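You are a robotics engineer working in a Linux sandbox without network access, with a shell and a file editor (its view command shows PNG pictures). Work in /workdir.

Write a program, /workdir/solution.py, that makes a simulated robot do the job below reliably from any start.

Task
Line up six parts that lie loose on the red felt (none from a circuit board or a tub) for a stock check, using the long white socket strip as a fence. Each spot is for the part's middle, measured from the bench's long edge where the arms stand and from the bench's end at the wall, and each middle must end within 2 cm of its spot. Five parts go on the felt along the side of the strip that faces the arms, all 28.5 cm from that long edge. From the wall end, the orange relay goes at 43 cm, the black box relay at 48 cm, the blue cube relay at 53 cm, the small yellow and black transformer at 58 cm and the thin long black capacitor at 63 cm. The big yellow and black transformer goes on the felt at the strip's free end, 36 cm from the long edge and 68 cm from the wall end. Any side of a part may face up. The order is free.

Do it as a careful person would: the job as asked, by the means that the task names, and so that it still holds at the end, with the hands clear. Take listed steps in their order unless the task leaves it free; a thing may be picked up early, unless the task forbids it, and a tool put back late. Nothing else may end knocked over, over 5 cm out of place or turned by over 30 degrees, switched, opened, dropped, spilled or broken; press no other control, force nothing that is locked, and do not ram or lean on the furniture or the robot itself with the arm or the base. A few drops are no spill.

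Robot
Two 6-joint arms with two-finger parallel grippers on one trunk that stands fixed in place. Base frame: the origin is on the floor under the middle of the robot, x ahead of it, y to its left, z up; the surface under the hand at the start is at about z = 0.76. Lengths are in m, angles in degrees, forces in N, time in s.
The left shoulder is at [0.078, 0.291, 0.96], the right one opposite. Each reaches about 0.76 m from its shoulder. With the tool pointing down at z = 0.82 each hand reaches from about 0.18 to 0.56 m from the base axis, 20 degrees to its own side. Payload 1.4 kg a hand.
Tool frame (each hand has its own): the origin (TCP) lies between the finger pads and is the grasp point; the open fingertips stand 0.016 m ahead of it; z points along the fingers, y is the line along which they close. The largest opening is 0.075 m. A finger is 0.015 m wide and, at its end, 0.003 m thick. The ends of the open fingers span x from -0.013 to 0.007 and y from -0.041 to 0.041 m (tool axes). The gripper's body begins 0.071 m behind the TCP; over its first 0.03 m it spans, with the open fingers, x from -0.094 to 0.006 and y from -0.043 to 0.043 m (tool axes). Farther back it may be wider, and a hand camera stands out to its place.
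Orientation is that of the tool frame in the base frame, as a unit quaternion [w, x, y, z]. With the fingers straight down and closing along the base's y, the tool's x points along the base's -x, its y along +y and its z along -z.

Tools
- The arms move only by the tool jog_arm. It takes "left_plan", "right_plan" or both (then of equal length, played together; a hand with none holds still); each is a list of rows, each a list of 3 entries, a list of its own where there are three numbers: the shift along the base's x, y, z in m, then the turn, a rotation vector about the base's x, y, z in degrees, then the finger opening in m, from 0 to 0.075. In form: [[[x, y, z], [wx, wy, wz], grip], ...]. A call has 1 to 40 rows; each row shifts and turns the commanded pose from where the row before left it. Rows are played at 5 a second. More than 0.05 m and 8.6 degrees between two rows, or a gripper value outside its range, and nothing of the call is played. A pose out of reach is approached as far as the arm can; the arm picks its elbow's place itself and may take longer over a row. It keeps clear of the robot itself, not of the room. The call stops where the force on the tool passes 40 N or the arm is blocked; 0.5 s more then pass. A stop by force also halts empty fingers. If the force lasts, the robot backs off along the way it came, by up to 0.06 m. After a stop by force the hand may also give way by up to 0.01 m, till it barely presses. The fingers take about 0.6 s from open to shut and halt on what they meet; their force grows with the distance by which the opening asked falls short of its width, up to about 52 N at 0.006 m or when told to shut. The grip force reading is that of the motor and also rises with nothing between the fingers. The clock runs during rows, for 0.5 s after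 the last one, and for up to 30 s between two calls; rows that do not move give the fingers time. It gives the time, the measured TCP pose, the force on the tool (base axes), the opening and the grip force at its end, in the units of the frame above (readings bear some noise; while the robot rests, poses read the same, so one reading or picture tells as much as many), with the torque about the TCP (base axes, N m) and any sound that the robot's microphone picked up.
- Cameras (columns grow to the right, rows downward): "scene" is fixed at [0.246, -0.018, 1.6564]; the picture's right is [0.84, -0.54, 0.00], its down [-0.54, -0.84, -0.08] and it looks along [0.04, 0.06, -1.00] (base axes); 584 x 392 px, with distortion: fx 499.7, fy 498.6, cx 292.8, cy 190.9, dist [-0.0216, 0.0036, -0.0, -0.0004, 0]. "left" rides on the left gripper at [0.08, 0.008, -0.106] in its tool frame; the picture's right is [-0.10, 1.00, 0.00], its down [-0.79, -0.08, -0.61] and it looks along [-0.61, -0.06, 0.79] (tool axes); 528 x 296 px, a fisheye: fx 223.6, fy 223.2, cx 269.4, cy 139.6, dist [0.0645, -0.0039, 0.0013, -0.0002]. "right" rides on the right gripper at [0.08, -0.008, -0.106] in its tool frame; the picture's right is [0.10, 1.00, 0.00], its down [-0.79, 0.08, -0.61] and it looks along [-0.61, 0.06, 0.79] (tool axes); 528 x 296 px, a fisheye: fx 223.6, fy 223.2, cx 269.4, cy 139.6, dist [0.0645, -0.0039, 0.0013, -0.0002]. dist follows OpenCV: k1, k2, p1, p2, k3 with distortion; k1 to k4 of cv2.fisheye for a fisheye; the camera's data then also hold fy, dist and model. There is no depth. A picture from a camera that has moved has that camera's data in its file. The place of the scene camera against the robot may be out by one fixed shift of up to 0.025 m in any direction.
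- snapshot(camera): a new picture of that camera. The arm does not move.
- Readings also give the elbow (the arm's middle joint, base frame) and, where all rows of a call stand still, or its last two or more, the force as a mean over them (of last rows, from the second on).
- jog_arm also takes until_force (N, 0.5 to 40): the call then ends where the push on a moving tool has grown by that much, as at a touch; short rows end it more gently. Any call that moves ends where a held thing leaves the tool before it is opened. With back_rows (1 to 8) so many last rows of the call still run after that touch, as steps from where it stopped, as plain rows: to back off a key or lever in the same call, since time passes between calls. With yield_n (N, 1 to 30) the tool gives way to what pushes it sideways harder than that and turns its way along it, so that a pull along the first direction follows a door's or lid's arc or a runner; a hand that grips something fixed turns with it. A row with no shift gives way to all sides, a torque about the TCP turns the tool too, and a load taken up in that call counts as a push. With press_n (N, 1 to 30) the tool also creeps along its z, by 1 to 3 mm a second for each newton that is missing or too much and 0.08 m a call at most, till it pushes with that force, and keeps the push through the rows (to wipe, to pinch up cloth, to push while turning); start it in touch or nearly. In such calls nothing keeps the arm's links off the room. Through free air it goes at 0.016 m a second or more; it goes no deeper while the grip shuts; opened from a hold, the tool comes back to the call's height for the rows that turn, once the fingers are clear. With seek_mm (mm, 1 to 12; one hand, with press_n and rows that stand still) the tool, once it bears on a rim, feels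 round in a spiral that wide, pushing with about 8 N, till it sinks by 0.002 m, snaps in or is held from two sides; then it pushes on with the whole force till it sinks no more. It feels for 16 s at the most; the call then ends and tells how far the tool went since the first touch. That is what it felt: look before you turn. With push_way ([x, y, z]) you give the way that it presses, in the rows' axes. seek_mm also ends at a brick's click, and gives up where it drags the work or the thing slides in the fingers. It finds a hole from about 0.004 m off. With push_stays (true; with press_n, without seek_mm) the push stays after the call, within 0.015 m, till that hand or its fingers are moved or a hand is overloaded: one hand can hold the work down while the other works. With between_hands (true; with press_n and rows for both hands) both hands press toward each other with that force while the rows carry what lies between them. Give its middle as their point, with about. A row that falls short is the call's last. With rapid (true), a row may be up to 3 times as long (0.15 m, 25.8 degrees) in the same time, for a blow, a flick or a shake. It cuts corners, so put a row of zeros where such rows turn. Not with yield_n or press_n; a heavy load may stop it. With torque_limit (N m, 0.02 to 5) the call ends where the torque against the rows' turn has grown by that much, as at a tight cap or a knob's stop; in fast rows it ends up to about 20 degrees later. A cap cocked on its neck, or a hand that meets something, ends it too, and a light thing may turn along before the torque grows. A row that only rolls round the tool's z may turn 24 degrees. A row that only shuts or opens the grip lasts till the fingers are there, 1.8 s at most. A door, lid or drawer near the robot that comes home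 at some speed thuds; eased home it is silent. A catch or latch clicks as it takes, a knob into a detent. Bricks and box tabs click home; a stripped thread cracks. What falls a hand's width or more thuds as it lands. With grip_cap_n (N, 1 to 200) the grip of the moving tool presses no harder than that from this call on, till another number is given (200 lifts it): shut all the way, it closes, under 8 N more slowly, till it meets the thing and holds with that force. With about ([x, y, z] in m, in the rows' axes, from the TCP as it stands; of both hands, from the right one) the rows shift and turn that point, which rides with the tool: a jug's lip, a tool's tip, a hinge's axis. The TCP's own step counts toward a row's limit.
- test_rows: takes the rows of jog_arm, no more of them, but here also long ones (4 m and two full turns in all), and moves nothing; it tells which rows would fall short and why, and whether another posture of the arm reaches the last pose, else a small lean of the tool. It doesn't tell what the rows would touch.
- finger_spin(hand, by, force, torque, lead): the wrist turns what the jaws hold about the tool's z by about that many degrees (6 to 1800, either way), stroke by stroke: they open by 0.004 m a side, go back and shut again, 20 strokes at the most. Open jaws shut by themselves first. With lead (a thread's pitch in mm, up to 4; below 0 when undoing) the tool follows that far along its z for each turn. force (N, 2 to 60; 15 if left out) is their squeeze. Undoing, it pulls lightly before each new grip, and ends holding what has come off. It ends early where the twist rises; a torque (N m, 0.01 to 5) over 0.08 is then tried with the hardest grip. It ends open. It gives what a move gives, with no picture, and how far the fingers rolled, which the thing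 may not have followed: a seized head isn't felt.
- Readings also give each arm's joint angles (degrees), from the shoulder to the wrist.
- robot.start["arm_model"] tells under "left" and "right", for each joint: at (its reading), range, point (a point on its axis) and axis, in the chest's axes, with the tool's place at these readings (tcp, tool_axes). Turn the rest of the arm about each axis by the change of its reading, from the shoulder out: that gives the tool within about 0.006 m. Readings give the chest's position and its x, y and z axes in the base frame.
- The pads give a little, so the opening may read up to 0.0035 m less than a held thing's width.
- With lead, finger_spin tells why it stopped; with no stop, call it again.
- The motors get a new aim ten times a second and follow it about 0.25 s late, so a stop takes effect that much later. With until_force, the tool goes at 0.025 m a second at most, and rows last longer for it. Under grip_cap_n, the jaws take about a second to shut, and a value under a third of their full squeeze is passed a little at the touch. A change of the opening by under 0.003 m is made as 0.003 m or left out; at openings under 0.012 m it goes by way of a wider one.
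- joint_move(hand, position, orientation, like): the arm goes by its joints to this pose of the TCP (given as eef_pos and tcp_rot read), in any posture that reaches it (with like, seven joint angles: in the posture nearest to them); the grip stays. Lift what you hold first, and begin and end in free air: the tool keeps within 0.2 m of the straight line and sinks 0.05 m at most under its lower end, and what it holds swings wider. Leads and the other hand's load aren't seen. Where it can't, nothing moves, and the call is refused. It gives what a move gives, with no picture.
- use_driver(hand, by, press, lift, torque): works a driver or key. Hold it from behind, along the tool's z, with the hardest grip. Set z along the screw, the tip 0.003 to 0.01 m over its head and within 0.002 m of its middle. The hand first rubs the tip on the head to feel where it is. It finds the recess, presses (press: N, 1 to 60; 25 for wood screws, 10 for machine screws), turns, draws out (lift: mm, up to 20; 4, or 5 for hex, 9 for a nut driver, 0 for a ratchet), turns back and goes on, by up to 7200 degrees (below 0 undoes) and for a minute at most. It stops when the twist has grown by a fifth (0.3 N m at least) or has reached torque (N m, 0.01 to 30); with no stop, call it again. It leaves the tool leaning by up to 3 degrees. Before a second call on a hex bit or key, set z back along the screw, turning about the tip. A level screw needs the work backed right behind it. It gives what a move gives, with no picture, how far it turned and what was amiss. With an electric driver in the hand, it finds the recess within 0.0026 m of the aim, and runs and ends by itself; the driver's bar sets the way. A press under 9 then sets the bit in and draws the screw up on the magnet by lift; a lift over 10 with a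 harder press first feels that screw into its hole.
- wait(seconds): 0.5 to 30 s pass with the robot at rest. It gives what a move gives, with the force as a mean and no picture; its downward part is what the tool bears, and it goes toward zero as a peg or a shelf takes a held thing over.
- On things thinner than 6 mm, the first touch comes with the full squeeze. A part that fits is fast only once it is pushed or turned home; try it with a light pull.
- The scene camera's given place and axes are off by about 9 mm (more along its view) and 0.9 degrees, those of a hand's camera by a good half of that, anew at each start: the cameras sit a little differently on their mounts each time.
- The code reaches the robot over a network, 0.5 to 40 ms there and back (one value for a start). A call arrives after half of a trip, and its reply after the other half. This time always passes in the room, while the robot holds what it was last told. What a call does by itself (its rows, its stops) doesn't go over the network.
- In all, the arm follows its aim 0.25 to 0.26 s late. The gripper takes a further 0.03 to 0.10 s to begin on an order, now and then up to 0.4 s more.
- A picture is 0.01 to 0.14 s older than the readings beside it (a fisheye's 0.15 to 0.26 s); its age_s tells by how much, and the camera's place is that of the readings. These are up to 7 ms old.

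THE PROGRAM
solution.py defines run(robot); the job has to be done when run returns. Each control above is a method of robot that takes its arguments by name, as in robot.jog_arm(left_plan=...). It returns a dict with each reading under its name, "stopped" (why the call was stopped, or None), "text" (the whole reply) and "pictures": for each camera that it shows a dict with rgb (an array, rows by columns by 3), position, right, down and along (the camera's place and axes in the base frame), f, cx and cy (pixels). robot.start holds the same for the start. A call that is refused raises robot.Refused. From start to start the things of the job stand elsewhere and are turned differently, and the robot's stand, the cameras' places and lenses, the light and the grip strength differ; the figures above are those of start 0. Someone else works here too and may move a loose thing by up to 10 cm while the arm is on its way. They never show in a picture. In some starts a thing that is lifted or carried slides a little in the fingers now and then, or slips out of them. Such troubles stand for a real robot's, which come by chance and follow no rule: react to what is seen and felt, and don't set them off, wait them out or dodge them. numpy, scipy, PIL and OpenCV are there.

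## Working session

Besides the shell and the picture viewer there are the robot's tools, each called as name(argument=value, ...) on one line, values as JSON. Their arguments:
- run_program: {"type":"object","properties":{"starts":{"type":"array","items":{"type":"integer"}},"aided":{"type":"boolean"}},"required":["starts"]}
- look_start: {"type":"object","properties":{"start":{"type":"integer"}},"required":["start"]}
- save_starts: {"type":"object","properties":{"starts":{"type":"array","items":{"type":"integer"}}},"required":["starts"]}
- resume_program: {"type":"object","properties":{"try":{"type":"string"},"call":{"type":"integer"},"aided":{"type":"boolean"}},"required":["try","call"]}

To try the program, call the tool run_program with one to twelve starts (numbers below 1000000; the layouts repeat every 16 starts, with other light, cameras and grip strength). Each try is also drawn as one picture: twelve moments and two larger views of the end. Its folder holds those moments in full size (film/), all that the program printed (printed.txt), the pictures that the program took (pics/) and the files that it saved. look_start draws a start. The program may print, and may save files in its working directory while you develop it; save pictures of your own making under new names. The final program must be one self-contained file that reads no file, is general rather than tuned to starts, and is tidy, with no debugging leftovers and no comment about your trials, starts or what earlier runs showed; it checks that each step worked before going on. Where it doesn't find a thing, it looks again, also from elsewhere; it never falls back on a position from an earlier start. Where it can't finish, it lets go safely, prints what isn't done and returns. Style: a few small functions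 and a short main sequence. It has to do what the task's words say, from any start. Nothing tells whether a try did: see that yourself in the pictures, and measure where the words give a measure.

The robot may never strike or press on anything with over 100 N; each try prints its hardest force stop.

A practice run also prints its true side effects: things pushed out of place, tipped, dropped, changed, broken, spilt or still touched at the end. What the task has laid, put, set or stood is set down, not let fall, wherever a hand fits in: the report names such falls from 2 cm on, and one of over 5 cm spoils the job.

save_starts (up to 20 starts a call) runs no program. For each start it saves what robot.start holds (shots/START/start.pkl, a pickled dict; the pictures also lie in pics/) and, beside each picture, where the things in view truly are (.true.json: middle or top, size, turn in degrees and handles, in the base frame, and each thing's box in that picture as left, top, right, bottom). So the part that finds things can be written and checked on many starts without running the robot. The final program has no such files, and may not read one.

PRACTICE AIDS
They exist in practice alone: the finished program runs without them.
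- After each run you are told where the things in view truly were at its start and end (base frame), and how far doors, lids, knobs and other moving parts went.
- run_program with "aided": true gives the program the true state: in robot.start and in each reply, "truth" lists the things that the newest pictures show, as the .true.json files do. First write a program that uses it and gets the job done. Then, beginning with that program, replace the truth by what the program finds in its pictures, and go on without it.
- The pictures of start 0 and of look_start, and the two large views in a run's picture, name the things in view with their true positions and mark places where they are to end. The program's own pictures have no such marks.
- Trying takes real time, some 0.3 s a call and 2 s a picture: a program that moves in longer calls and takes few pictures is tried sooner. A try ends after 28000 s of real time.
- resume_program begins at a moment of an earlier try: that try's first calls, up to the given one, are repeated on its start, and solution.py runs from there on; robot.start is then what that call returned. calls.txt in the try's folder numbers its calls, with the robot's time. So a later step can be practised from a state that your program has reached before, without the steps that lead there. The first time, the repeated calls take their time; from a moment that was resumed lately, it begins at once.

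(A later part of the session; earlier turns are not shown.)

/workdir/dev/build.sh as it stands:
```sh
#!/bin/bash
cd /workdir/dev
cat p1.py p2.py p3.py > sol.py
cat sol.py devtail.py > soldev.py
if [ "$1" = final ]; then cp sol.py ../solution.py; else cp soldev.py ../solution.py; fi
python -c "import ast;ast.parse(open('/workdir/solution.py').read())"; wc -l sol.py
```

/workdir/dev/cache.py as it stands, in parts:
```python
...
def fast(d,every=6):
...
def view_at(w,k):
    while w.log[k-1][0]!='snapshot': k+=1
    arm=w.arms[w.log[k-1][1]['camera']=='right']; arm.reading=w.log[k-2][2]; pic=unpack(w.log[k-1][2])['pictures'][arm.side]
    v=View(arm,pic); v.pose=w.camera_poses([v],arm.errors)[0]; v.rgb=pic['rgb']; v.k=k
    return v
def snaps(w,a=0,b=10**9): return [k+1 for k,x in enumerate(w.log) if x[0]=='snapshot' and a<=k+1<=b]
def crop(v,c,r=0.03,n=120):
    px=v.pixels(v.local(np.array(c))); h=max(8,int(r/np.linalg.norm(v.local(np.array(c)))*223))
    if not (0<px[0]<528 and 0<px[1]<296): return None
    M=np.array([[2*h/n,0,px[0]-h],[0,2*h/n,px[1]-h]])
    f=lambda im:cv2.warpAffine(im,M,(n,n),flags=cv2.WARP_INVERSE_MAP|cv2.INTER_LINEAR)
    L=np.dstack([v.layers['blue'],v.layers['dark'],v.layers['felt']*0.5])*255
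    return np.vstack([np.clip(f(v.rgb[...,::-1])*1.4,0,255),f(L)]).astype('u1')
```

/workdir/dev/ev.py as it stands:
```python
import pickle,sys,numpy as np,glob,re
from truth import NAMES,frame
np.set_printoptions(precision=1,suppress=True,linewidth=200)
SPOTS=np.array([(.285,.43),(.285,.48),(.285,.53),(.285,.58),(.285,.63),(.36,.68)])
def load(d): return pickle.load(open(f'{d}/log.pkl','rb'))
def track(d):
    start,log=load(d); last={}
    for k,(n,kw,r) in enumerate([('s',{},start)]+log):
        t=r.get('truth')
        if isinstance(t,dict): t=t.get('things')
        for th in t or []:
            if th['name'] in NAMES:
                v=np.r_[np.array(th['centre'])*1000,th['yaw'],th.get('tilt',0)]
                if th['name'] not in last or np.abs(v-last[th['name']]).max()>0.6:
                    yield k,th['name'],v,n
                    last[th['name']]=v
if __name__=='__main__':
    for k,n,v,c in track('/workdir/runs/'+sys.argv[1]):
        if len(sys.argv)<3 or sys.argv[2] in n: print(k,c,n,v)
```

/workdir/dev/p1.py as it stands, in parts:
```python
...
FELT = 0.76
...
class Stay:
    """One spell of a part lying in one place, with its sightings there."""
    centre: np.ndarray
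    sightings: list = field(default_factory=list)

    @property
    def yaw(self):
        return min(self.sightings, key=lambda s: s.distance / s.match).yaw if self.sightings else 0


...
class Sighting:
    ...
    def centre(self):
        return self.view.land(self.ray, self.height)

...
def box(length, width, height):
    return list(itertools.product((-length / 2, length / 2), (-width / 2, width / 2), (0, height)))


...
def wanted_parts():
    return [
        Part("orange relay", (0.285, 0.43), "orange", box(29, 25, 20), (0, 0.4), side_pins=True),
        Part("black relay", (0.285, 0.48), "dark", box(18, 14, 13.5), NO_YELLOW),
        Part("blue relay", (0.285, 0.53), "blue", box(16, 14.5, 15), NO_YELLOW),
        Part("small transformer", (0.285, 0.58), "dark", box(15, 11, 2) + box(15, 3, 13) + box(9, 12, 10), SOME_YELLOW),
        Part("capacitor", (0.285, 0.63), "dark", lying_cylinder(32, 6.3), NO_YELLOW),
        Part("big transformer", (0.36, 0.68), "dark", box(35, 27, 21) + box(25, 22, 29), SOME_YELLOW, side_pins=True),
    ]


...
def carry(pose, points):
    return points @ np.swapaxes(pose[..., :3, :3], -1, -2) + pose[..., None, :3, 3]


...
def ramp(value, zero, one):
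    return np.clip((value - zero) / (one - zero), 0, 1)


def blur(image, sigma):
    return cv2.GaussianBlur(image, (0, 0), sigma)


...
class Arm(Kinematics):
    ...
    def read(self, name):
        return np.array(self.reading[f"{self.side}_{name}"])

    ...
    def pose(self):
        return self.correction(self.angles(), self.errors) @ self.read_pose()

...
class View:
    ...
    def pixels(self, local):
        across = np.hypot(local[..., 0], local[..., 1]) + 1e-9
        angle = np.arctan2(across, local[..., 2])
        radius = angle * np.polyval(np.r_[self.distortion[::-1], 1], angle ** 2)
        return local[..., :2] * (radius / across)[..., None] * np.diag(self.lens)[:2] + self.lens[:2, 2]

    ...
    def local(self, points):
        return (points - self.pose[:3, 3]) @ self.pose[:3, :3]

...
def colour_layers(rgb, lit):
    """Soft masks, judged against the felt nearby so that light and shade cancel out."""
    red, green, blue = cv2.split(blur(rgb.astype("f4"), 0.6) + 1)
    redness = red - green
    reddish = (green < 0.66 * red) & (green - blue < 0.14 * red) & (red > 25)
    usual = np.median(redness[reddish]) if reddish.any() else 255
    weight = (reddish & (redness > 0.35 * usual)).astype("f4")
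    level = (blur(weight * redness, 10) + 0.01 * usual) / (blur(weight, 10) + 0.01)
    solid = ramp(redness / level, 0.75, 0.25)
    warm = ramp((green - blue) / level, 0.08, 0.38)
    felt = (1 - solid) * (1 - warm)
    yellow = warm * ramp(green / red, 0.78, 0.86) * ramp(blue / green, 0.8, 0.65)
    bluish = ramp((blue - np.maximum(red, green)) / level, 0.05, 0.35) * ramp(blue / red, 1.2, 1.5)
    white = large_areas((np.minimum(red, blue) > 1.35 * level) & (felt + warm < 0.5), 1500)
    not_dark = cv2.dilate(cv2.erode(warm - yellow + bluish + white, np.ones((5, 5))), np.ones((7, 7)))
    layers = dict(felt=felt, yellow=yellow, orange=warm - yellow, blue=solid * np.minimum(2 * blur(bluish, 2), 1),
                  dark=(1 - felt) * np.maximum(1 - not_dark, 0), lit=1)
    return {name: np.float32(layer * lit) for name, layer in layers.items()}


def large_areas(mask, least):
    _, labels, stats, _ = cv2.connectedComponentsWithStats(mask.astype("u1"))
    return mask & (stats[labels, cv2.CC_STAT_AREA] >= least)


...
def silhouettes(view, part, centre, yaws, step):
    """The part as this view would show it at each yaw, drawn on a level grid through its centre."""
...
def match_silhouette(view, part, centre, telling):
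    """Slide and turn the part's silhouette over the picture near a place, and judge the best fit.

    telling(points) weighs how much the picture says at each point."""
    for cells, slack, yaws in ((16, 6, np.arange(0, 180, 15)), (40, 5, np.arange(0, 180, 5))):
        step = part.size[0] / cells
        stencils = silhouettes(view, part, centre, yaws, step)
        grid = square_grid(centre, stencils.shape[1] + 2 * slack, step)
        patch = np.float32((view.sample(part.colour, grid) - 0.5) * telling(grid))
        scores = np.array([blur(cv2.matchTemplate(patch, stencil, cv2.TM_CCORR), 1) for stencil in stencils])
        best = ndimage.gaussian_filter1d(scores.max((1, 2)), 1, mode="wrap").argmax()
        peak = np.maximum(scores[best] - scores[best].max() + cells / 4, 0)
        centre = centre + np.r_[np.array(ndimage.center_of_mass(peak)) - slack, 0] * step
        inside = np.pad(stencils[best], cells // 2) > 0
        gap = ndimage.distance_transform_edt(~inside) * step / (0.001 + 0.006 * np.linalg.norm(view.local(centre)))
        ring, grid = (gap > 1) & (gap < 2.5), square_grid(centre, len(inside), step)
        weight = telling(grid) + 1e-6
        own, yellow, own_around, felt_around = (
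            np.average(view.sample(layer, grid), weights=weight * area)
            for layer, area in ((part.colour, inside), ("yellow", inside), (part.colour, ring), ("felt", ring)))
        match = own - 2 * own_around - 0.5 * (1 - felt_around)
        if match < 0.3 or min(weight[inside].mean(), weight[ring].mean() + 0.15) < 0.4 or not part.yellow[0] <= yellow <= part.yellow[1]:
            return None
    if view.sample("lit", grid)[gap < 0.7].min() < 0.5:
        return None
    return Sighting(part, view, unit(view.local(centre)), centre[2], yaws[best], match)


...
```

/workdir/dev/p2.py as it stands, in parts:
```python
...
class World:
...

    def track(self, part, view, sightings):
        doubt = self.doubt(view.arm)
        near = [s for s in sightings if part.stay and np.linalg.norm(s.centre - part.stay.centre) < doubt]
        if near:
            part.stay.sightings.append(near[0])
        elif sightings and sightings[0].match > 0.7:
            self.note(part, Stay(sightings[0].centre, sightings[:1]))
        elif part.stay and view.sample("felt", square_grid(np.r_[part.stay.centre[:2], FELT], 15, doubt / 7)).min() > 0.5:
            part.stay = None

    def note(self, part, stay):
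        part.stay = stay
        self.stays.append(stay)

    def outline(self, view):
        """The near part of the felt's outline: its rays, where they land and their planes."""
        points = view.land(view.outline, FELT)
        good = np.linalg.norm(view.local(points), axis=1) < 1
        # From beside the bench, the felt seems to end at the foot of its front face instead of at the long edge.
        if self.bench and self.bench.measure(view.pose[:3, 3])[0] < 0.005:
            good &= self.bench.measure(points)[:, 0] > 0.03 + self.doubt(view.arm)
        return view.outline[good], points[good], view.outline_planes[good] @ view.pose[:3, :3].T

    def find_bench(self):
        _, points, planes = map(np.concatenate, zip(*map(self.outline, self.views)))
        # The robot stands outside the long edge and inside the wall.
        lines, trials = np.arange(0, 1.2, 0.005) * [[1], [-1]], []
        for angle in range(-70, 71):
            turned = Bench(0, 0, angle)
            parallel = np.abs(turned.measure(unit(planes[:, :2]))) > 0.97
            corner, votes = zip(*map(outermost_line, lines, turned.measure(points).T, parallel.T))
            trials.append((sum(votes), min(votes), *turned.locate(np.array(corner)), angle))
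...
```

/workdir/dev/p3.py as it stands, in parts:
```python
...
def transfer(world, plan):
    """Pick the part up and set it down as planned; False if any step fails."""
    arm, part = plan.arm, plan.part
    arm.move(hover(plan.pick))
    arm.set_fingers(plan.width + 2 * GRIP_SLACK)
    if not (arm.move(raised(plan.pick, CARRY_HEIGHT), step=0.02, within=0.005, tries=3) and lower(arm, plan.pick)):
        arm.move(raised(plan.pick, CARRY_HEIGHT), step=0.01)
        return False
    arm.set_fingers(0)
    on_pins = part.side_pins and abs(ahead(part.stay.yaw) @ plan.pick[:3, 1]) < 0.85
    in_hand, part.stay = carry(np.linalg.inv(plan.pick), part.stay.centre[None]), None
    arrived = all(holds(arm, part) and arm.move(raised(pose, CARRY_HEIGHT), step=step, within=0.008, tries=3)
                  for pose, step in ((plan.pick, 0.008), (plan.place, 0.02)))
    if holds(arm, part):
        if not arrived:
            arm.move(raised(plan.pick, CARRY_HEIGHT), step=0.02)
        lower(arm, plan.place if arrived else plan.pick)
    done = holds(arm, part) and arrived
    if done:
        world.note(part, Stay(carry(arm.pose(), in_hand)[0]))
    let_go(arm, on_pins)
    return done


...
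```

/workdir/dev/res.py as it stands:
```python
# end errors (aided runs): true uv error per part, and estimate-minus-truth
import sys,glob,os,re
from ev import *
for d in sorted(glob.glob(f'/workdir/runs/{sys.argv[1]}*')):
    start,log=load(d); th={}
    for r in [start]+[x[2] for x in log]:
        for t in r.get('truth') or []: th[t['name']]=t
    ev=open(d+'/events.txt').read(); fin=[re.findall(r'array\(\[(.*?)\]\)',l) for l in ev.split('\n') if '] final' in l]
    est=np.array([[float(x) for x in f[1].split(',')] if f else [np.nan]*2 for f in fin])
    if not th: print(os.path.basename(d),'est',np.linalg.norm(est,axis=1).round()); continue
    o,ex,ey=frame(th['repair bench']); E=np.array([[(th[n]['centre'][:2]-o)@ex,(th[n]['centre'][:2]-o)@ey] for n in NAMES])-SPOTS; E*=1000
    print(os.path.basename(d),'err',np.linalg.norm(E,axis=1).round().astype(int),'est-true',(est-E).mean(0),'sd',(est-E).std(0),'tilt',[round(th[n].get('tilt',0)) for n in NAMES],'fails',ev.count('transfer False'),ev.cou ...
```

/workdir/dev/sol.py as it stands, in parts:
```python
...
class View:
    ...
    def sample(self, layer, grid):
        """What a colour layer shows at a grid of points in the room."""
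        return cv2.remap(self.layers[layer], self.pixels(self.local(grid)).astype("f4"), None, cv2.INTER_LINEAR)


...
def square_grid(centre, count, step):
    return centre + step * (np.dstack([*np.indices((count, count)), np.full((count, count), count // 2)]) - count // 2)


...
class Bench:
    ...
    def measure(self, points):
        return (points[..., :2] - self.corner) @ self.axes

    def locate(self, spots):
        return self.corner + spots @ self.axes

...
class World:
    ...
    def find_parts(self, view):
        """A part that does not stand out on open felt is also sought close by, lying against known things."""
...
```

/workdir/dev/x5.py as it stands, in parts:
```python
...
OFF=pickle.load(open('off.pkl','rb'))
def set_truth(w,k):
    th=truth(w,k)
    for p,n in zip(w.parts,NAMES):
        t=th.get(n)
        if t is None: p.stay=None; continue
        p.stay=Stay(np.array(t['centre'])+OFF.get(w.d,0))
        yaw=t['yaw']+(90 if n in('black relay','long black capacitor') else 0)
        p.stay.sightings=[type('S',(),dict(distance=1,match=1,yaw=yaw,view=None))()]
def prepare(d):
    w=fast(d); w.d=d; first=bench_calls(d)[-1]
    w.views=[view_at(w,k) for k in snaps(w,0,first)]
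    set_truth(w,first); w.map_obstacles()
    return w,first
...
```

```bash
cd /workdir/dev; python res.py 014; for d in 1007 2004; do echo == $d; grep -E "\] +(transfer|-> transfer|count_parts|-> count_parts|DROP|STOPPED|-> next_move None|-> line_up_on None|-> lower False)" ../runs/014_start$d/events.txt | cut -c1-175 | head -70; done
```

```text
014_start1005 err [3 3 3 3 6 4] est-true [-1.4  2.9] sd [1.3 1.1] tilt [0, 90, 180, 0, 90, 0] fails 7 0 1
014_start1007 err [ 7  7  4 92  4  4] est-true [nan nan] sd [nan nan] tilt [0, 0, 90, 90, 90, 0] fails 6 7 2
014_start2000 err [ 1  8  3  4  6 11] est-true [2.3 1. ] sd [0.8 1.9] tilt [90, 90, 90, 90, 90, 0] fails 6 0 0
014_start2004 err [4 4 5 8 6 4] est-true [ 3.6 -0.9] sd [0.8 1.5] tilt [0, 90, 90, 90, 90, 90] fails 6 1 0
014_start2009 err [ 6 29  3  3 11  6] est-true [-1.1  4.6] sd [7.1 8.9] tilt [0, 0, 90, 178, 90, 0] fails 6 1 0
014_start2014 err [  4   5 208   4   4   2] est-true [36.9 -7.5] sd [81.4 10.8] tilt [0, 90, 0, 180, 90, 0] fails 6 8 0
== 1007
[ 63 t 161.8]   transfer  <big transformer right cost 0.4 pick [351, -103, 789] [75, 20, 0] place [496, -35, 789] [90, 20, 0] w 35>
[ 72 t 185.7]     DROP big transformer
[ 77 t 200.5]   -> transfer False
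[ 84 t 224.4]   transfer  <big transformer right cost 3.0 pick [342, -76, 789] [90, 20, 0] place [497, -39, 789] [90, 20, 0] w 35>
[ 96 t 254.6]   -> transfer True
[104 t 280.0]   transfer  <small transformer left cost 0.3 pick [315, 104, 780] [15, 20, 0] place [420, 66, 780] [0, 20, 0] w 15>
[113 t 306.8]     DROP small transformer
[118 t 321.0]   -> transfer False
[122 t 325.7] count_parts  0
[144 t 378.9] -> count_parts ()
[148 t 400.1]   transfer  <black relay left cost 0.7 pick [333, 169, 780] [-5, 20, 0] place [419, 165, 780] [0, 20, 0] w 14>
[157 t 425.1]     DROP black relay
[162 t 439.1]   -> transfer False
[166 t 443.7] count_parts  25
[189 t 501.7] -> count_parts ()
[192 t 518.4]   transfer  <capacitor right cost 1.0 pick [296, 24, 780] [90, 20, 0] place [418, 13, 780] [0, 20, 0] w 13>
[201 t 545.0]     DROP capacitor
[206 t 560.6]   -> transfer False
[210 t 565.2] count_parts  -25
[233 t 626.7] -> count_parts ()
[237 t 649.9]   transfer  <black relay left cost 1.3 pick [297, 188, 780] [60, 20, 0] place [418, 165, 780] [0, 20, 0] w 18>
[249 t 684.4]   -> transfer True
[256 t 707.5]   -> line_up_on None
[259 t 724.0]   transfer  <capacitor left cost 2.1 pick [334, 21, 780] [-105, 20, 0] place [418, 16, 780] [0, 20, 0] w 13>
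[271 t 760.3]   -> transfer True
[278 t 778.8]   -> line_up_on None
[281 t 793.8]   transfer  <orange relay left cost 5.3 pick [228, 247, 779] [-35, 0, 0] place [420, 216, 784] [0, 15, 0] w 29>
[290 t 818.5]     DROP orange relay
[295 t 832.0]   -> transfer False
[299 t 836.4] count_parts  45
[321 t 897.1] -> count_parts ()
[325 t 915.1]   transfer  <orange relay left cost 1.5 pick [372, 240, 780] [0, 25, 0] place [419, 217, 780] [0, 25, 0] w 29>
[337 t 945.4]   -> transfer True
[344 t 965.0]   -> line_up_on None
[348 t 984.3]   transfer  <small transformer right cost 7.5 pick [381, 125, 780] [5, 20, 0] place [419, 67, 780] [0, 20, 0] w 15>
[362 t1018.8]   -> transfer True
[370 t1036.1]   transfer  <blue relay left cost 12.1 pick [180, 141, 782] [0, -20, 0] place [420, 114, 782] [-135, -20, 0] w 21>
[379 t1065.4]     DROP blue relay
[384 t1080.4]   -> transfer False
[391 t1096.9]   transfer  <blue relay left cost 2.2 pick [339, 124, 780] [-115, 20, 0] place [419, 117, 780] [0, 20, 0] w 15>
[403 t1133.8]   -> transfer True
[410 t1147.4]   transfer  <black relay left cost 8.8 pick [413, 67, 780] [5, 20, 0] place [420, 168, 780] [0, 20, 0] w 18>
[420 t1176.5]     -> lower False
[423 t1182.7]   -> transfer True
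[427 t1187.3] count_parts  -45
[464 t1279.5] -> count_parts (black relay, small transformer)
[467 t1288.4]   transfer  <capacitor right cost 5.0 pick [411, 18, 780] [85, 20, 0] place [419, 21, 780] [0, 20, 0] w 13>
[479 t1322.4]   -> transfer True
[483 t1327.1] -> next_move None
[483 t1327.1] count_parts  0
[521 t1424.9] -> count_parts (small transformer)
[521 t1424.9] -> next_move None
[521 t1424.9] count_parts  25
[559 t1527.1] -> count_parts (black relay, small transformer)
[559 t1527.1] -> next_move None
[559 t1527.1] count_parts  -25
[597 t1628.1] -> count_parts (small transformer, capacitor)
[601 t1644.0]   transfer  <black relay left cost 8.9 pick [416, 14, 780] [-80, 20, 0] place [421, 171, 780] [0, 20, 0] w 14>
[612 t1678.0]     -> lower False
[615 t1684.2]   -> transfer True
[619 t1688.8] count_parts  45
[656 t1785.6] -> count_parts (black relay, small transformer)
[660 t1807.6]   transfer  <capacitor left cost 6.2 pick [355, 117, 780] [70, 20, 0] place [421, 20, 780] [0, 20, 0] w 13>
[672 t1843.0]   -> transfer True
[679 t1859.4]   -> line_up_on None
[682 t1869.2]   -> line_up_on None
[685 t1880.0]   -> line_up_on None
[689 t1894.9]   -> line_up_on None
[689 t1894.9] -> next_move None
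[689 t1894.9] count_parts  -45
== 2004
[ 62 t 154.0]   transfer  <orange relay left cost 0.1 pick [323, 118, 780] [-15, 20, 0] place [520, 201, 780] [0, 20, 0] w 29>
[ 72 t 181.3]     DROP orange relay
[ 77 t 193.7]   -> transfer False
[ 84 t 218.8]   transfer  <blue relay left cost 0.2 pick [320, 36, 780] [40, 20, 0] place [519, 102, 780] [0, 20, 0] w 16>
[ 94 t 246.3]     DROP blue relay
[ 99 t 258.0]   -> transfer False
[103 t 262.7] count_parts  0
[112 t 279.3] -> count_parts ()
[115 t 299.2]   transfer  <black relay left cost 0.6 pick [436, 154, 780] [-5, 20, 0] place [519, 153, 780] [0, 20, 0] w 14>
[125 t 325.3]     DROP black relay
[130 t 337.3]   -> transfer False
[134 t 341.9] count_parts  25
[171 t 429.5] -> count_parts (black relay)
[175 t 454.3]   transfer  <small transformer left cost 0.5 pick [424, 34, 780] [-5, 20, 0] place [518, 49, 780] [0, 20, 0] w 12>
[186 t 484.1]     DROP small transformer
[191 t 496.5]   -> transfer False
[199 t 528.4]   transfer  <capacitor right cost 1.9 pick [397, 6, 780] [90, 30, 0] place [517, -2, 780] [15, 30, 0] w 13>
[209 t 557.8]     DROP capacitor
[214 t 570.4]   -> transfer False
[221 t 594.1]   transfer  <small transformer right cost 2.6 pick [516, 69, 780] [55, 35, 0] place [517, 46, 780] [30, 35, 0] w 15>
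[235 t 629.5]   -> transfer True
[243 t 656.0]   transfer  <blue relay left cost 1.9 pick [466, 60, 780] [-75, 20, 0] place [518, 99, 780] [0, 20, 0] w 15>
[255 t 691.1]   -> transfer True
[262 t 710.2]   transfer  <big transformer left cost 6.8 pick [568, -62, 789] [-70, 35, 0] place [594, -50, 789] [-60, 35, 0] w 35>
[272 t 734.0]       STOPPED jog_arm stopped in row 4 (left hand): the force on the tool passed its limit at 40 N (the readings are from after the stop); the commanded pose is 
[273 t 735.3]     DROP big transformer
[274 t 736.5]       STOPPED jog_arm stopped in row 4 (left hand): the force on the tool passed its limit at 40 N (the readings are from after the stop); the commanded pose is 
[278 t 746.1]         STOPPED jog_arm stopped in row 8 (left hand): the force on the tool passed its limit at 40 N (the readings are from after the stop); the commanded pose i
[278 t 746.1]   -> transfer False
[286 t 766.3]   transfer  <orange relay left cost 9.1 pick [511, 240, 780] [-50, 40, 0] place [509, 202, 780] [-15, 40, 0] w 29>
[298 t 798.0]   -> transfer True
[306 t 819.0]   transfer  <big transformer right cost 6.4 pick [582, -71, 788] [70, 45, 0] place [595, -58, 788] [75, 45, 0] w 41>
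[319 t 850.8]   -> transfer True
[327 t 869.6]   -> line_up_on None
[330 t 876.7]   transfer  <black relay left cost 12.1 pick [526, 147, 780] [-5, 35, 0] place [510, 146, 780] [15, 35, 0] w 14>
[343 t 910.2]   -> transfer True
[347 t 915.0] -> next_move None
[347 t 915.0] count_parts  -25
[359 t 942.6] -> count_parts ()
```

```bash
cd /workdir/dev; for d in 2009 2014; do echo == $d; grep -E "\] +(transfer|-> transfer|count_parts|-> count_parts|STOPPED|-> next_move None|-> line_up_on None|-> lower False|final)" ../runs/014_start$d/events.txt | cut -c1-150 | tail -42 | grep -v "> transfer True"; done; python - <<'E'
import cv2
a=[cv2.imread(f'/workdir/runs/014_start{d}/film.png') for d in (2009,2014)]
print(a[0].shape)
h=a[0].shape[0]
cv2.imwrite('t.png',np.vstack([x[int(h*0.6):] for x in a]) if False else __import__('numpy').vstack([x[int(h*0.58):] for x in a]))
E
```

```text
== 2009
[ 62 t 159.3]   transfer  <orange relay left cost 1.0 pick [257, 255, 780] [-60, 15, 0] place [523, 254, 780] [0, 15, 0] w 29>
[ 77 t 200.2]   -> transfer False
[ 84 t 223.2]   transfer  <blue relay left cost 0.2 pick [399, 179, 780] [-10, 20, 0] place [522, 154, 780] [0, 20, 0] w 16>
[ 99 t 263.1]   -> transfer False
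[106 t 284.3]   transfer  <orange relay left cost 1.8 pick [525, 232, 780] [0, 25, 0] place [522, 255, 780] [0, 25, 0] w 29>
[126 t 340.9]   transfer  <black relay left cost 0.9 pick [441, 212, 780] [-90, 25, 0] place [521, 206, 780] [0, 25, 0] w 18>
[141 t 382.9]   -> transfer False
[148 t 406.3]   transfer  <capacitor left cost 1.0 pick [399, 71, 780] [-90, 20, 0] place [521, 56, 780] [0, 20, 0] w 13>
[163 t 448.6]   -> transfer False
[171 t 473.0]   transfer  <big transformer right cost 5.0 pick [427, -1, 788] [-10, 45, 0] place [596, -8, 788] [60, 45, 0] w 35>
[186 t 512.7]   -> transfer False
[194 t 534.7]   transfer  <blue relay left cost 7.4 pick [528, 107, 780] [0, 25, 0] place [521, 156, 780] [0, 25, 0] w 19>
[214 t 583.4]   transfer  <small transformer left cost 2.0 pick [448, 176, 780] [-50, 25, 0] place [521, 106, 780] [-15, 25, 0] w 15>
[229 t 623.8]   -> transfer False
[236 t 638.0]   -> line_up_on None
[240 t 654.8]   transfer  <small transformer right cost 9.2 pick [526, 89, 779] [0, 45, 0] place [519, 101, 779] [30, 45, 0] w 15>
[262 t 711.5]   transfer  <orange relay left cost 10.8 pick [509, 255, 780] [0, 25, 0] place [406, 244, 780] [0, 25, 0] w 29>
[281 t 757.2]   transfer  <black relay left cost 9.4 pick [529, 234, 780] [-5, 25, 0] place [511, 206, 780] [0, 25, 0] w 14>
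[300 t 801.2]   transfer  <orange relay left cost 7.0 pick [419, 246, 780] [0, 20, 0] place [522, 257, 780] [0, 20, 0] w 29>
[316 t 837.0] -> next_move None
[316 t 837.0] count_parts  0
[325 t 854.6] -> count_parts ()
[326 t 859.5] final orange relay (array([526. , 256.4, 769.9]), array([ 0.5, -0.1]))
[326 t 859.5] final black relay (array([526.1, 206.1, 766.8]), array([0.9, 0.2]))
[326 t 859.5] final blue relay (array([522.7, 157.1, 767.4]), array([-2.3, -0.8]))
[326 t 859.5] final small transformer (array([526.2, 107.7, 767.5]), array([ 1.4, -1.4]))
[326 t 859.5] final capacitor (array([518.6,  64.9, 766.3]), array([-6.1, -8.6]))
[326 t 859.5] final big transformer (array([599.3,  -3.6, 774.5]), array([-0.1,  9.5]))
== 2014
[ 63 t 162.0]   transfer  <big transformer right cost 1.7 pick [318, -63, 789] [70, 20, 0] place [496, -38, 789] [90, 20, 0] w 35>
[ 78 t 199.6]   -> transfer False
[ 86 t 226.3]   transfer  <black relay left cost 0.7 pick [335, 166, 780] [-5, 20, 0] place [421, 168, 780] [0, 20, 0] w 14>
[101 t 265.8]   -> transfer False
[108 t 287.9]   transfer  <orange relay left cost 3.1 pick [261, 166, 780] [50, 5, 0] place [422, 219, 783] [0, 15, 0] w 29>
[123 t 328.8]   -> transfer False
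[130 t 354.9]   transfer  <small transformer left cost 0.5 pick [346, 94, 780] [55, 20, 0] place [420, 69, 780] [0, 20, 0] w 15>
[145 t 396.9]   -> transfer False
[149 t 401.5] count_parts  0
[174 t 463.6] -> count_parts ()
[177 t 479.4]   transfer  <capacitor right cost 1.0 pick [296, 21, 780] [90, 20, 0] place [418, 16, 780] [0, 20, 0] w 13>
[192 t 522.4]   -> transfer False
[200 t 547.5]   transfer  <orange relay left cost 11.2 pick [421, 178, 780] [5, 20, 0] place [419, 216, 780] [0, 20, 0] w 38>
[220 t 606.9]   transfer  <big transformer right cost 2.4 pick [492, -50, 789] [110, 20, 0] place [495, -41, 789] [90, 20, 0] w 35>
[242 t 668.5]   transfer  <capacitor left cost 14.2 pick [423, 31, 780] [5, 35, 0] place [415, 12, 780] [0, 35, 0] w 32>
[261 t 714.7]   -> line_up_on None
[265 t 732.4]   -> line_up_on None
[271 t 749.2]   -> line_up_on None
[276 t 768.9]   -> line_up_on None
[280 t 785.4]   -> line_up_on None
[284 t 801.9]   -> line_up_on None
[289 t 824.4]   -> line_up_on None
[292 t 837.2]   -> line_up_on None
[304 t 880.9]   transfer  <black relay left cost 4.5 pick [408, 156, 780] [60, 20, 0] place [420, 163, 780] [0, 20, 0] w 14>
[324 t 934.8]   transfer  <small transformer right cost 15.2 pick [420, 67, 779] [55, 45, 0] place [410, 59, 779] [15, 45, 0] w 12>
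[344 t 988.4]   transfer  <blue relay left cost 3.9 pick [215, 83, 781] [25, -10, 0] place [422, 111, 781] [-135, -10, 0] w 16>
[359 t1033.4]   -> transfer False
[363 t1037.8] -> next_move None
[363 t1037.8] count_parts  25
[385 t1101.7] -> count_parts ()
[386 t1108.7] final orange relay (array([421.5, 213.8, 769.4]), array([-2.5, -1.8]))
[386 t1108.7] final black relay (array([421.3, 162. , 766.8]), array([-2.3,  0. ]))
[386 t1108.7] final blue relay (array([436.3, 112.6, 767.5]), array([13. , -0.7]))
[386 t1108.7] final small transformer (array([418.3,  62.2, 766.2]), array([-4.5, -0.2]))
[386 t1108.7] final capacitor (array([419.6,  11.5, 766.3]), array([-2.9,  0.5]))
[386 t1108.7] final big transformer (array([497.9, -36.6, 772.5]), array([ 0.8, -1.9]))
(1000, 1280, 3)
```

View /workdir/dev/t.png

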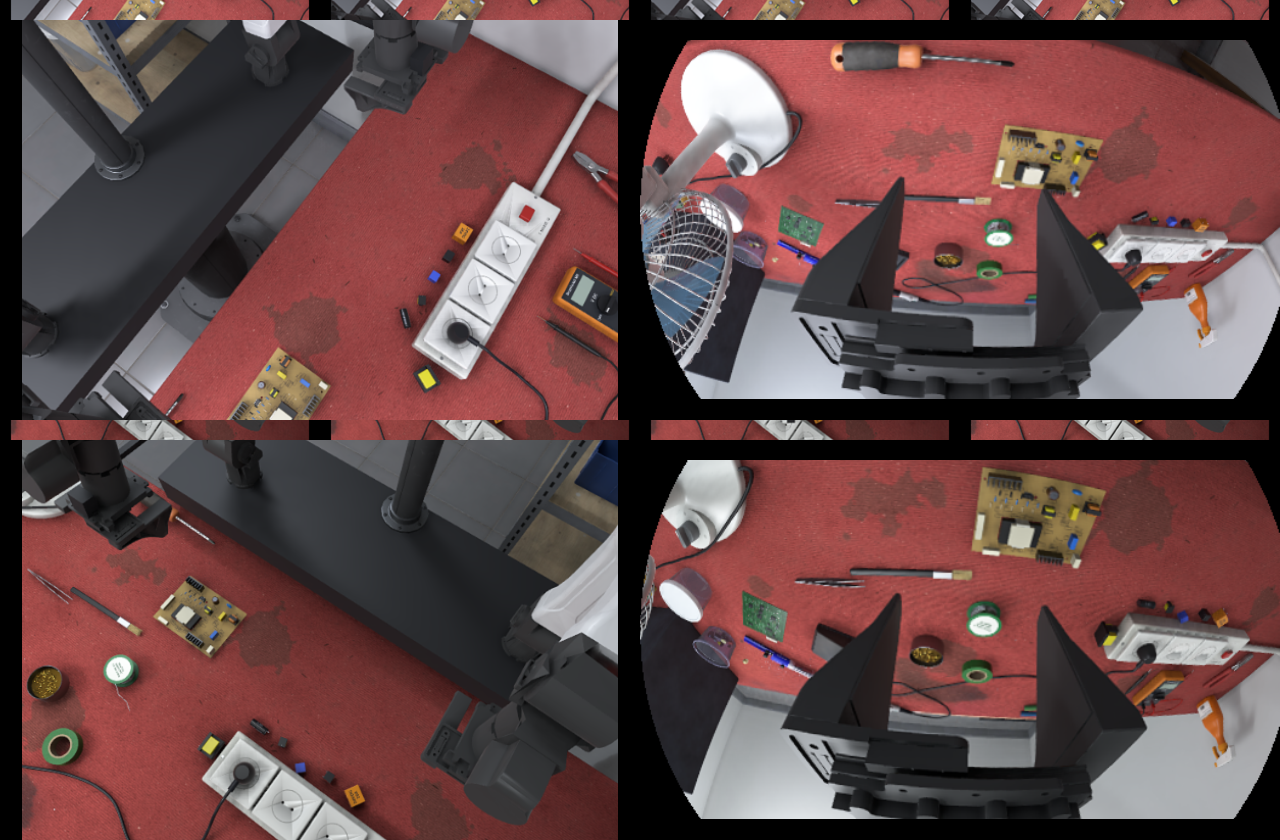

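```bash
cd /workdir/dev; awk -F'[][]' '{split($2,a," "); if (a[1]>=256 && a[1]<=330) print}' ../runs/014_start2014/events.txt | grep -E "handle  |add #" | cut -c1-215; cat > x13.py <<'E'
from cache import *
rows=[]
for d,c,ks in (('014_start2014',(0.423,0.066,0.767),(261,265,271,276,280,284,289,292,304,320,324)),('014_start1007',(0.416,0.067,0.767),(366,370,388,391,407,410))):
    w=fast(d); I=[]
    for k in ks:
        v=view_at(w,k); im=crop(v,c,0.025)
        if im is None: continue
        g=square_grid(np.array(c),11,0.0012)
        cv2.putText(im,f"{k} y{v.sample('yellow',g).mean():.2f}",(2,12),0,.45,(0,255,255),1); I.append(im)
    rows.append(np.hstack((I+[I[0]*0]*12)[:12]))
cv2.imwrite('t.png',np.vstack(rows))
E
OMP_NUM_THREADS=1 python x13.py
```

```text
[258 t 703.1]   * add #41 left orang0.70[422, 213]y55 black0.86[412, 153]y150 small0.77[427, 75]y65 capac0.90[420, 11]y90NEW big t0.74[498, -37]y0 lost:
[258 t 703.1] handle  <small transformer left cost 5.4 pick [420, 76, 779] [-10, 45, 0] place [415, 63, 779] [-15, 45, 0] w 18> plan_to_spot
[261 t 714.7]     * add #42 left orang0.71[422, 213]y55 black0.84[412, 153]y150 capac0.80[421, 11]y90 lost:
[261 t 714.7] handle  <small transformer right cost 6.8 pick [422, 76, 780] [-10, 30, 0] place [417, 62, 780] [0, 30, 0] w 18> plan_to_spot
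[265 t 732.4]     * add #43 right orang0.76[422, 213]y55 black0.86[412, 154]y150 capac0.89[420, 11]y90 lost:
[265 t 732.4] handle  <small transformer right cost 8.4 pick [425, 76, 782] [155, -15, 0] place [420, 64, 782] [150, -15, 0] w 15> plan_to_spot
[271 t 749.2]     * add #44 right orang0.85[423, 213]y55 black0.85[412, 154]y150 blue 0.97[215, 84]y115 lost:
[271 t 749.2] handle  <small transformer left cost 10.5 pick [416, 80, 780] [-25, 40, 0] place [410, 64, 780] [-15, 40, 0] w 15> plan_to_spot
[276 t 768.9]     * add #45 left black0.88[412, 154]y150 capac0.86[420, 11]y90 lost:
[276 t 768.9] handle  <small transformer right cost 12.2 pick [422, 74, 780] [5, 35, 0] place [416, 61, 780] [0, 35, 0] w 19> plan_to_spot
[280 t 785.4]     * add #46 right orang0.70[423, 213]y55 black0.88[412, 154]y150 capac0.86[420, 11]y90 big t0.75[499, -37]y0 lost:
[280 t 785.4] handle  <small transformer right cost 13.3 pick [425, 76, 782] [155, -15, 0] place [420, 63, 782] [150, -15, 0] w 15> plan_to_spot
[284 t 801.9]     * add #47 right black0.73[427, 74]y55NEW blue 0.96[215, 84]y115 lost:
[284 t 801.9] handle  <black relay left cost 9.4 pick [418, 81, 780] [-35, 30, 0] place [412, 161, 780] [0, 30, 0] w 18> plan_to_spot
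[289 t 824.4]     * add #48 left capac0.88[420, 11]y90 lost:
[289 t 824.4] handle  <black relay left cost 12.1 pick [418, 81, 780] [-35, 30, 0] place [412, 161, 780] [0, 30, 0] w 18> plan_to_spot
[292 t 837.2]     * add #49 left capac0.88[420, 11]y90 lost:
[292 t 837.2] handle  <black relay left cost 13.3 pick [426, 72, 782] [-125, -15, 0] place [421, 159, 782] [-135, -15, 0] w 14> plan_to_spot
[295 t 854.0]     * add #50 left black0.80[427, 77]y55 blue 0.79[216, 84]y115 capac0.91[421, 12]y90 big t0.80[499, -37]y0 lost:
[298 t 867.4]     * add #51 left orang0.81[423, 214]y55 black0.60[427, 76]y55 capac0.91[420, 12]y90 big t0.75[499, -37]y0 lost:
[301 t 874.5]     * add #52 left orang0.83[422, 214]y55 black0.83[411, 161]y55NEW small0.77[427, 76]y55 capac0.87[420, 12]y90 big t0.82[499, -36]y0 lost:
[304 t 880.9]     * add #53 left orang0.86[422, 214]y55 black0.90[410, 159]y60 lost:
[320 t 920.0]   * add #54 left orang0.84[422, 214]y55 black0.84[422, 161]y175NEW capac0.89[420, 12]y90 lost:
[320 t 920.0] handle  <small transformer right cost 15.5 pick [420, 65, 780] [55, 40, 0] place [411, 60, 780] [15, 40, 0] w 12> plan_to_spot
[324 t 934.8]     * add #55 right orang0.56[422, 214]y55 black0.66[421, 161]y175 blue 0.93[215, 84]y115 small0.69[427, 76]y55 capac0.84[420, 11]y90 big t0.85[498, -36]y0 lost:
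```

View /workdir/dev/t.png

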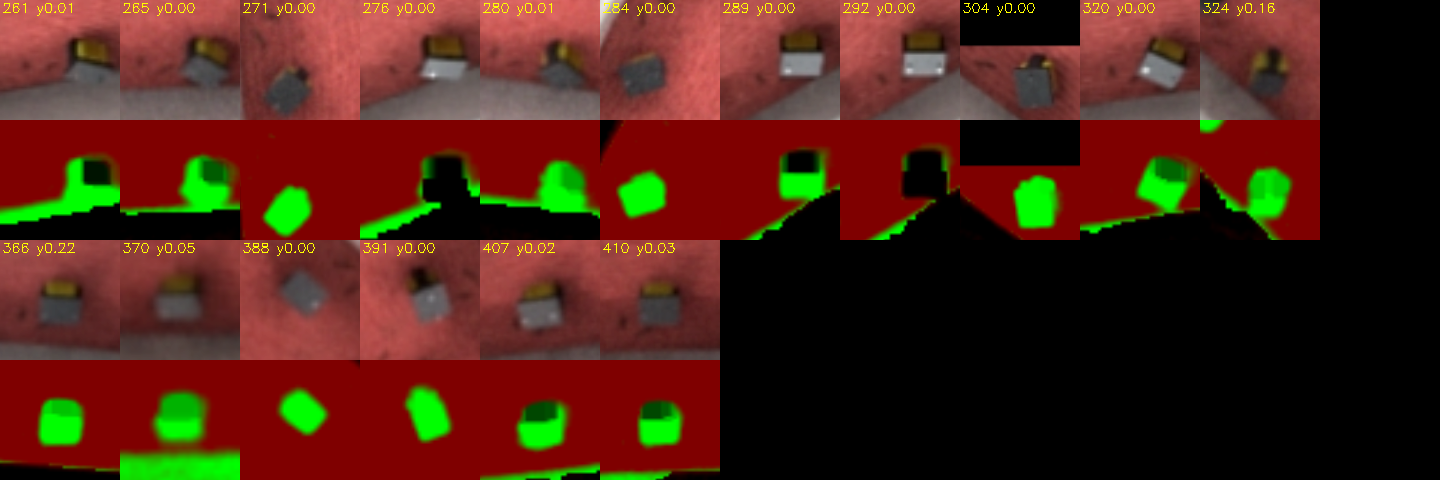

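```bash
cd /workdir/dev; python - <<'E'
def rep(a,b):
    global s
    assert s.count(a)==1,a
    s=s.replace(a,b)
s=open('p1.py').read()
rep('''    yellow = warm * ramp(green / red, 0.78, 0.86) * ramp(blue / green, 0.8, 0.65)
''','''    yellowish = warm * ramp(blue / green, 0.8, 0.65)
    orange = warm - yellowish * ramp(green / red, 0.78, 0.86)
''')
rep('''    not_dark = cv2.dilate(cv2.erode(warm - yellow + bluish + white, np.ones((5, 5))), np.ones((7, 7)))
    layers = dict(felt=felt, yellow=yellow, orange=warm - yellow, blue=solid * np.minimum(2 * blur(bluish, 2), 1),
                  dark=(1 - felt) * np.maximum(1 - not_dark, 0), lit=1)
''','''    layers = dict(felt=felt, yellowish=yellowish, orange=orange, blue=solid * np.minimum(2 * blur(bluish, 2), 1),
                  dark=(1 - felt) * outside(bluish + white + orange), mixed=(1 - felt) * outside(bluish + white), lit=1)
''')
rep('''def large_areas(''','''def outside(mask):
    return np.maximum(1 - cv2.dilate(cv2.erode(mask, np.ones((5, 5))), np.ones((7, 7))), 0)


def large_areas(''')
rep('("yellow", inside)','("yellowish", inside)')
rep('box(29, 25, 20), (0, 0.4), side','box(29, 25, 20), (0, 1), side')
rep('(0.285, 0.58), "dark"','(0.285, 0.58), "mixed"')
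rep('''    centre: np.ndarray
    sightings: list = field(default_factory=list)
''','''    centre: np.ndarray
    confirmed: int
    sightings: list = field(default_factory=list)
''')
open('p1.py','w').write(s)
s=open('p2.py').read()
a=s.index('    def track'); b=s.index('    def outline')
s=s[:a]+'''    def track(self, part, view, sightings):
        """Confirm the part's place, give it up if the felt there is bare, or take up a new one."""
        doubt = self.doubt(view.arm)
        if part.stay:
            near = [s for s in sightings if np.linalg.norm(s.centre - part.stay.centre) < doubt]
            if near:
                part.stay.sightings.append(near[0])
                part.stay.confirmed = len(self.views)
                return
            foot = square_grid(np.r_[part.stay.centre[:2], FELT], 15, (doubt - 0.007) / 7)
            if view.sample("felt", foot).min() > 0.5:
                part.stay = None
        for sighting in sightings:
            if sighting.match > 0.7 and self.is_plausible(sighting):
                self.note(part, sighting.centre, [sighting])
                return

    def is_plausible(self, sighting):
        """Not far from where the part lately was, and not where another lately was."""
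        for part in self.parts:
            if self.room is not None and part.stay and len(self.views) - part.stay.confirmed < 12:
                apart = np.linalg.norm(sighting.centre - part.stay.centre)
                if apart > 0.04 if part is sighting.part else apart < 0.011:
                    return False
        return True

    def note(self, part, centre, sightings):
        part.stay = Stay(centre, len(self.views), sightings)
        self.stays.append(part.stay)

'''+s[b:]
open('p2.py','w').write(s)
s=open('p3.py').read()
rep("world.note(part, Stay(carry(arm.pose(), in_hand)[0]))","world.note(part, carry(arm.pose(), in_hand)[0], [])")
open('p3.py','w').write(s)
s=open('x5.py').read()
rep("+OFF.get(w.d,0))","+OFF.get(w.d,0),0)")
open('x5.py','w').write(s)
E
./build.sh
cat > x14.py <<'E'
# tint fraction distribution at true places (normal runs + survey of saved)
from x5 import *
import collections
T=collections.defaultdict(list)
for d in sys.argv[1:]:
    w=fast(d); w.d=d
    for p in w.parts: p.yellow=(-1,2)
    for k in snaps(w,20):
        v=view_at(w,k); set_truth(w,k)
        for p in w.parts:
            c=p.stay.centre; px=v.pixels(v.local(c))
            if not(10<px[0]<518 and 10<px[1]<280 and np.linalg.norm(v.local(c))<0.45): continue
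            s=match_silhouette(v,p,c,lambda g:np.ones(g.shape[:-1]))
            if s and s.match>0.55:
                st=silhouettes(v,p,s.centre,np.array([s.yaw]),0.0006)[0]; g=square_grid(s.centre,len(st),0.0006)
                T[p.name].append(v.sample('yellowish',g)[st>0].mean())
for n,L in T.items(): print(n,len(L),np.round(np.percentile(L,[0,1,5,25,50,75,95,99,100]),3))
E
export OMP_NUM_THREADS=1
(python x14.py 009_start33 009_start34 009_start36 009_start37 009_start38 009_start40 010_start1011 &
python x14.py 009_start46 009_start47 010_start42 010_start43 010_start52 014_start1005 014_start2000; wait)
```

```text
965 sol.py
capacitor 140 [0. 0. 0. 0. 0. 0. 0. 0. 0.]
big transformer 125 [0.133 0.142 0.264 0.395 0.462 0.504 0.565 0.614 0.721]
orange relay 110 [0.345 0.48  0.836 0.956 0.969 0.982 0.991 0.993 0.995]
black relay 155 [0.    0.    0.    0.    0.    0.    0.    0.001 0.001]
small transformer 181 [0.31  0.335 0.39  0.514 0.634 0.723 0.832 0.894 0.932]
blue relay 150 [0. 0. 0. 0. 0. 0. 0. 0. 0.]
capacitor 146 [0. 0. 0. 0. 0. 0. 0. 0. 0.]
big transformer 130 [0.129 0.159 0.201 0.369 0.474 0.527 0.624 0.648 0.661]
orange relay 131 [0.363 0.501 0.893 0.964 0.978 0.986 0.994 0.995 0.995]
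black relay 143 [0.    0.    0.    0.    0.    0.    0.    0.001 0.009]
blue relay 147 [0. 0. 0. 0. 0. 0. 0. 0. 0.]
small transformer 195 [0.279 0.329 0.376 0.504 0.619 0.744 0.848 0.878 0.905]
```

```bash
cd /workdir/dev; sed -i 's/^NO_YELLOW, SOME_YELLOW = .*/NO_YELLOW, SOME_YELLOW = (0, 0.03), (0.04, 0.93)/' p1.py; ./build.sh
cat > x11.py <<'E'
from x5 import *
import collections
for d in sys.argv[1:]:
    w,first=prepare(d); t0=time.time(); n=0; st=collections.Counter(); room=w.room
    for k in snaps(w,0,330):
        if not w.log[k-2][2].get('truth'): break
        v=view_at(w,k); set_truth(w,k); n+=1; w.room=room if k>first else None
        F=w.find_parts(v)
        for s in F:
            e=np.linalg.norm((s.centre-s.part.stay.centre)[:2])
            if e>0.014:
                st['fp']+=1
                near=min(w.parts,key=lambda p:np.linalg.norm(p.stay.centre-s.centre))
                if s.match>0.63: print('  FP',d,k,s.part.name,round(s.match,2),(w.bench.measure(s.centre)*1000).round(),round(e*1000),'d',round(s.distance,2),near.name,round(np.linalg.norm(near.stay.centre-s.centre)*1000))
            else: st[s.part.name[:3]]+=1
    print(d,n,round((time.time()-t0)/n,2),sorted(st.items()),flush=True)
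E
export OMP_NUM_THREADS=1
(python x11.py 009_start33 009_start34 009_start36 009_start37 009_start38 009_start40 014_start2014 014_start2000 014_start1005 &
python x11.py 009_start46 009_start47 010_start42 010_start43 010_start52 010_start1011 014_start2009 014_start1007; wait)
```

```text
965 sol.py
009_start33 36 1.57 [('big', 20), ('bla', 25), ('blu', 14), ('cap', 25), ('fp', 5), ('ora', 15), ('sma', 27)]
009_start46 38 1.81 [('big', 20), ('bla', 27), ('blu', 21), ('cap', 22), ('fp', 3), ('ora', 23), ('sma', 28)]
009_start34 38 1.57 [('big', 15), ('bla', 27), ('blu', 29), ('cap', 23), ('fp', 2), ('ora', 24), ('sma', 33)]
009_start47 37 1.7 [('big', 11), ('bla', 26), ('blu', 18), ('cap', 23), ('fp', 4), ('ora', 13), ('sma', 26)]
009_start36 39 1.54 [('big', 26), ('bla', 23), ('blu', 28), ('cap', 28), ('fp', 3), ('ora', 24), ('sma', 33)]
  FP 010_start42 99 small transformer 0.63 [272. 932.] 429 d 0.47 big transformer 261
010_start42 37 1.51 [('big', 23), ('bla', 20), ('blu', 23), ('cap', 23), ('fp', 8), ('ora', 16), ('sma', 25)]
009_start37 34 1.42 [('big', 14), ('bla', 23), ('blu', 18), ('cap', 20), ('fp', 4), ('ora', 22), ('sma', 26)]
010_start43 34 1.48 [('big', 17), ('bla', 22), ('blu', 19), ('cap', 20), ('fp', 4), ('ora', 12), ('sma', 27)]
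009_start38 34 1.57 [('big', 18), ('bla', 23), ('blu', 24), ('cap', 23), ('fp', 3), ('ora', 15), ('sma', 25)]
010_start52 37 1.58 [('big', 21), ('bla', 21), ('blu', 25), ('cap', 24), ('fp', 2), ('ora', 25), ('sma', 29)]
009_start40 40 1.49 [('big', 20), ('bla', 15), ('blu', 18), ('cap', 20), ('fp', 4), ('ora', 14), ('sma', 22)]
  FP 010_start1011 298 small transformer 0.65 [272. 938.] 249 d 0.46 small transformer 249
010_start1011 55 1.37 [('big', 39), ('bla', 31), ('blu', 22), ('cap', 31), ('fp', 7), ('ora', 34), ('sma', 48)]
014_start2009 36 1.49 [('big', 24), ('bla', 19), ('blu', 26), ('cap', 25), ('fp', 6), ('ora', 21), ('sma', 21)]
  FP 014_start2014 155 small transformer 0.64 [274. 939.] 369 d 0.49 big transformer 261
  FP 014_start2014 271 black relay 0.74 [290. 563.] 75 d 0.22 small transformer 8
  FP 014_start2014 284 black relay 0.72 [289. 568.] 79 d 0.21 small transformer 4
  FP 014_start2014 295 black relay 0.79 [289. 564.] 76 d 0.24 small transformer 7
014_start2014 56 1.88 [('big', 31), ('bla', 40), ('blu', 17), ('cap', 37), ('fp', 8), ('ora', 33), ('sma', 40)]
  FP 014_start2000 25 orange relay 0.91 [ 72. 381.] 15 d 0.36 orange relay 15
  FP 014_start2000 28 orange relay 0.86 [ 72. 381.] 14 d 0.43 orange relay 14
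  FP 014_start2000 31 orange relay 0.74 [ 70. 380.] 17 d 0.48 orange relay 17
  FP 014_start2000 38 orange relay 0.86 [ 75. 379.] 15 d 0.42 orange relay 15
  FP 014_start2000 42 orange relay 0.86 [ 71. 380.] 16 d 0.4 orange relay 16
  FP 014_start2000 49 small transformer 0.66 [274. 939.] 358 d 0.5 big transformer 217
  FP 014_start2000 150 capacitor 0.76 [295. 495.] 187 d 0.27 black relay 15
  FP 014_start2000 259 small transformer 0.63 [276. 937.] 352 d 0.5 big transformer 255
  FP 014_start2000 278 small transformer 0.65 [275. 937.] 352 d 0.48 big transformer 255
014_start2000 40 1.63 [('big', 24), ('bla', 28), ('blu', 14), ('cap', 26), ('fp', 14), ('ora', 12), ('sma', 31)]
  FP 014_start1007 34 orange relay 0.93 [ 86. 403.] 14 d 0.33 orange relay 14
  FP 014_start1007 134 black relay 0.69 [245. 524.] 56 d 0.3 small transformer 11
  FP 014_start1007 179 black relay 0.67 [245. 524.] 98 d 0.31 small transformer 11
  FP 014_start1007 189 orange relay 0.85 [ 86. 402.] 15 d 0.41 orange relay 15
  FP 014_start1007 192 orange relay 0.65 [ 86. 398.] 19 d 0.44 orange relay 19
  FP 014_start1007 223 small transformer 0.94 [ 69. 404.] 221 d 0.34 orange relay 28
  FP 014_start1007 223 black relay 0.7 [245. 524.] 99 d 0.29 small transformer 11
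014_start1007 65 1.71 [('big', 27), ('bla', 36), ('blu', 16), ('cap', 37), ('fp', 18), ('ora', 19), ('sma', 43)]
Still running in the background as job /tmp/bash_jobs.1000/74cf1c3aa11a (pid 6813).
```

```bash
cd /workdir/dev; cat > x15.py <<'E'
from cache import *
I=[]
for d,k,uv in (('014_start1007',223,(.069,.404)),('014_start2000',150,(.295,.495)),('014_start2000',49,(.274,.939)),('014_start1007',134,(.245,.524)),('014_start1007',179,(.245,.524))):
    w=fast(d); v=view_at(w,k); c=np.r_[w.bench.locate(np.array(uv)),0.767]
    I.append(cv2.resize(crop(v,c,0.05,200),None,fx=1.3,fy=1.3))
cv2.imwrite('t.png',np.hstack(I))
E
OMP_NUM_THREADS=1 python x15.py
```

```text
(no output)
```

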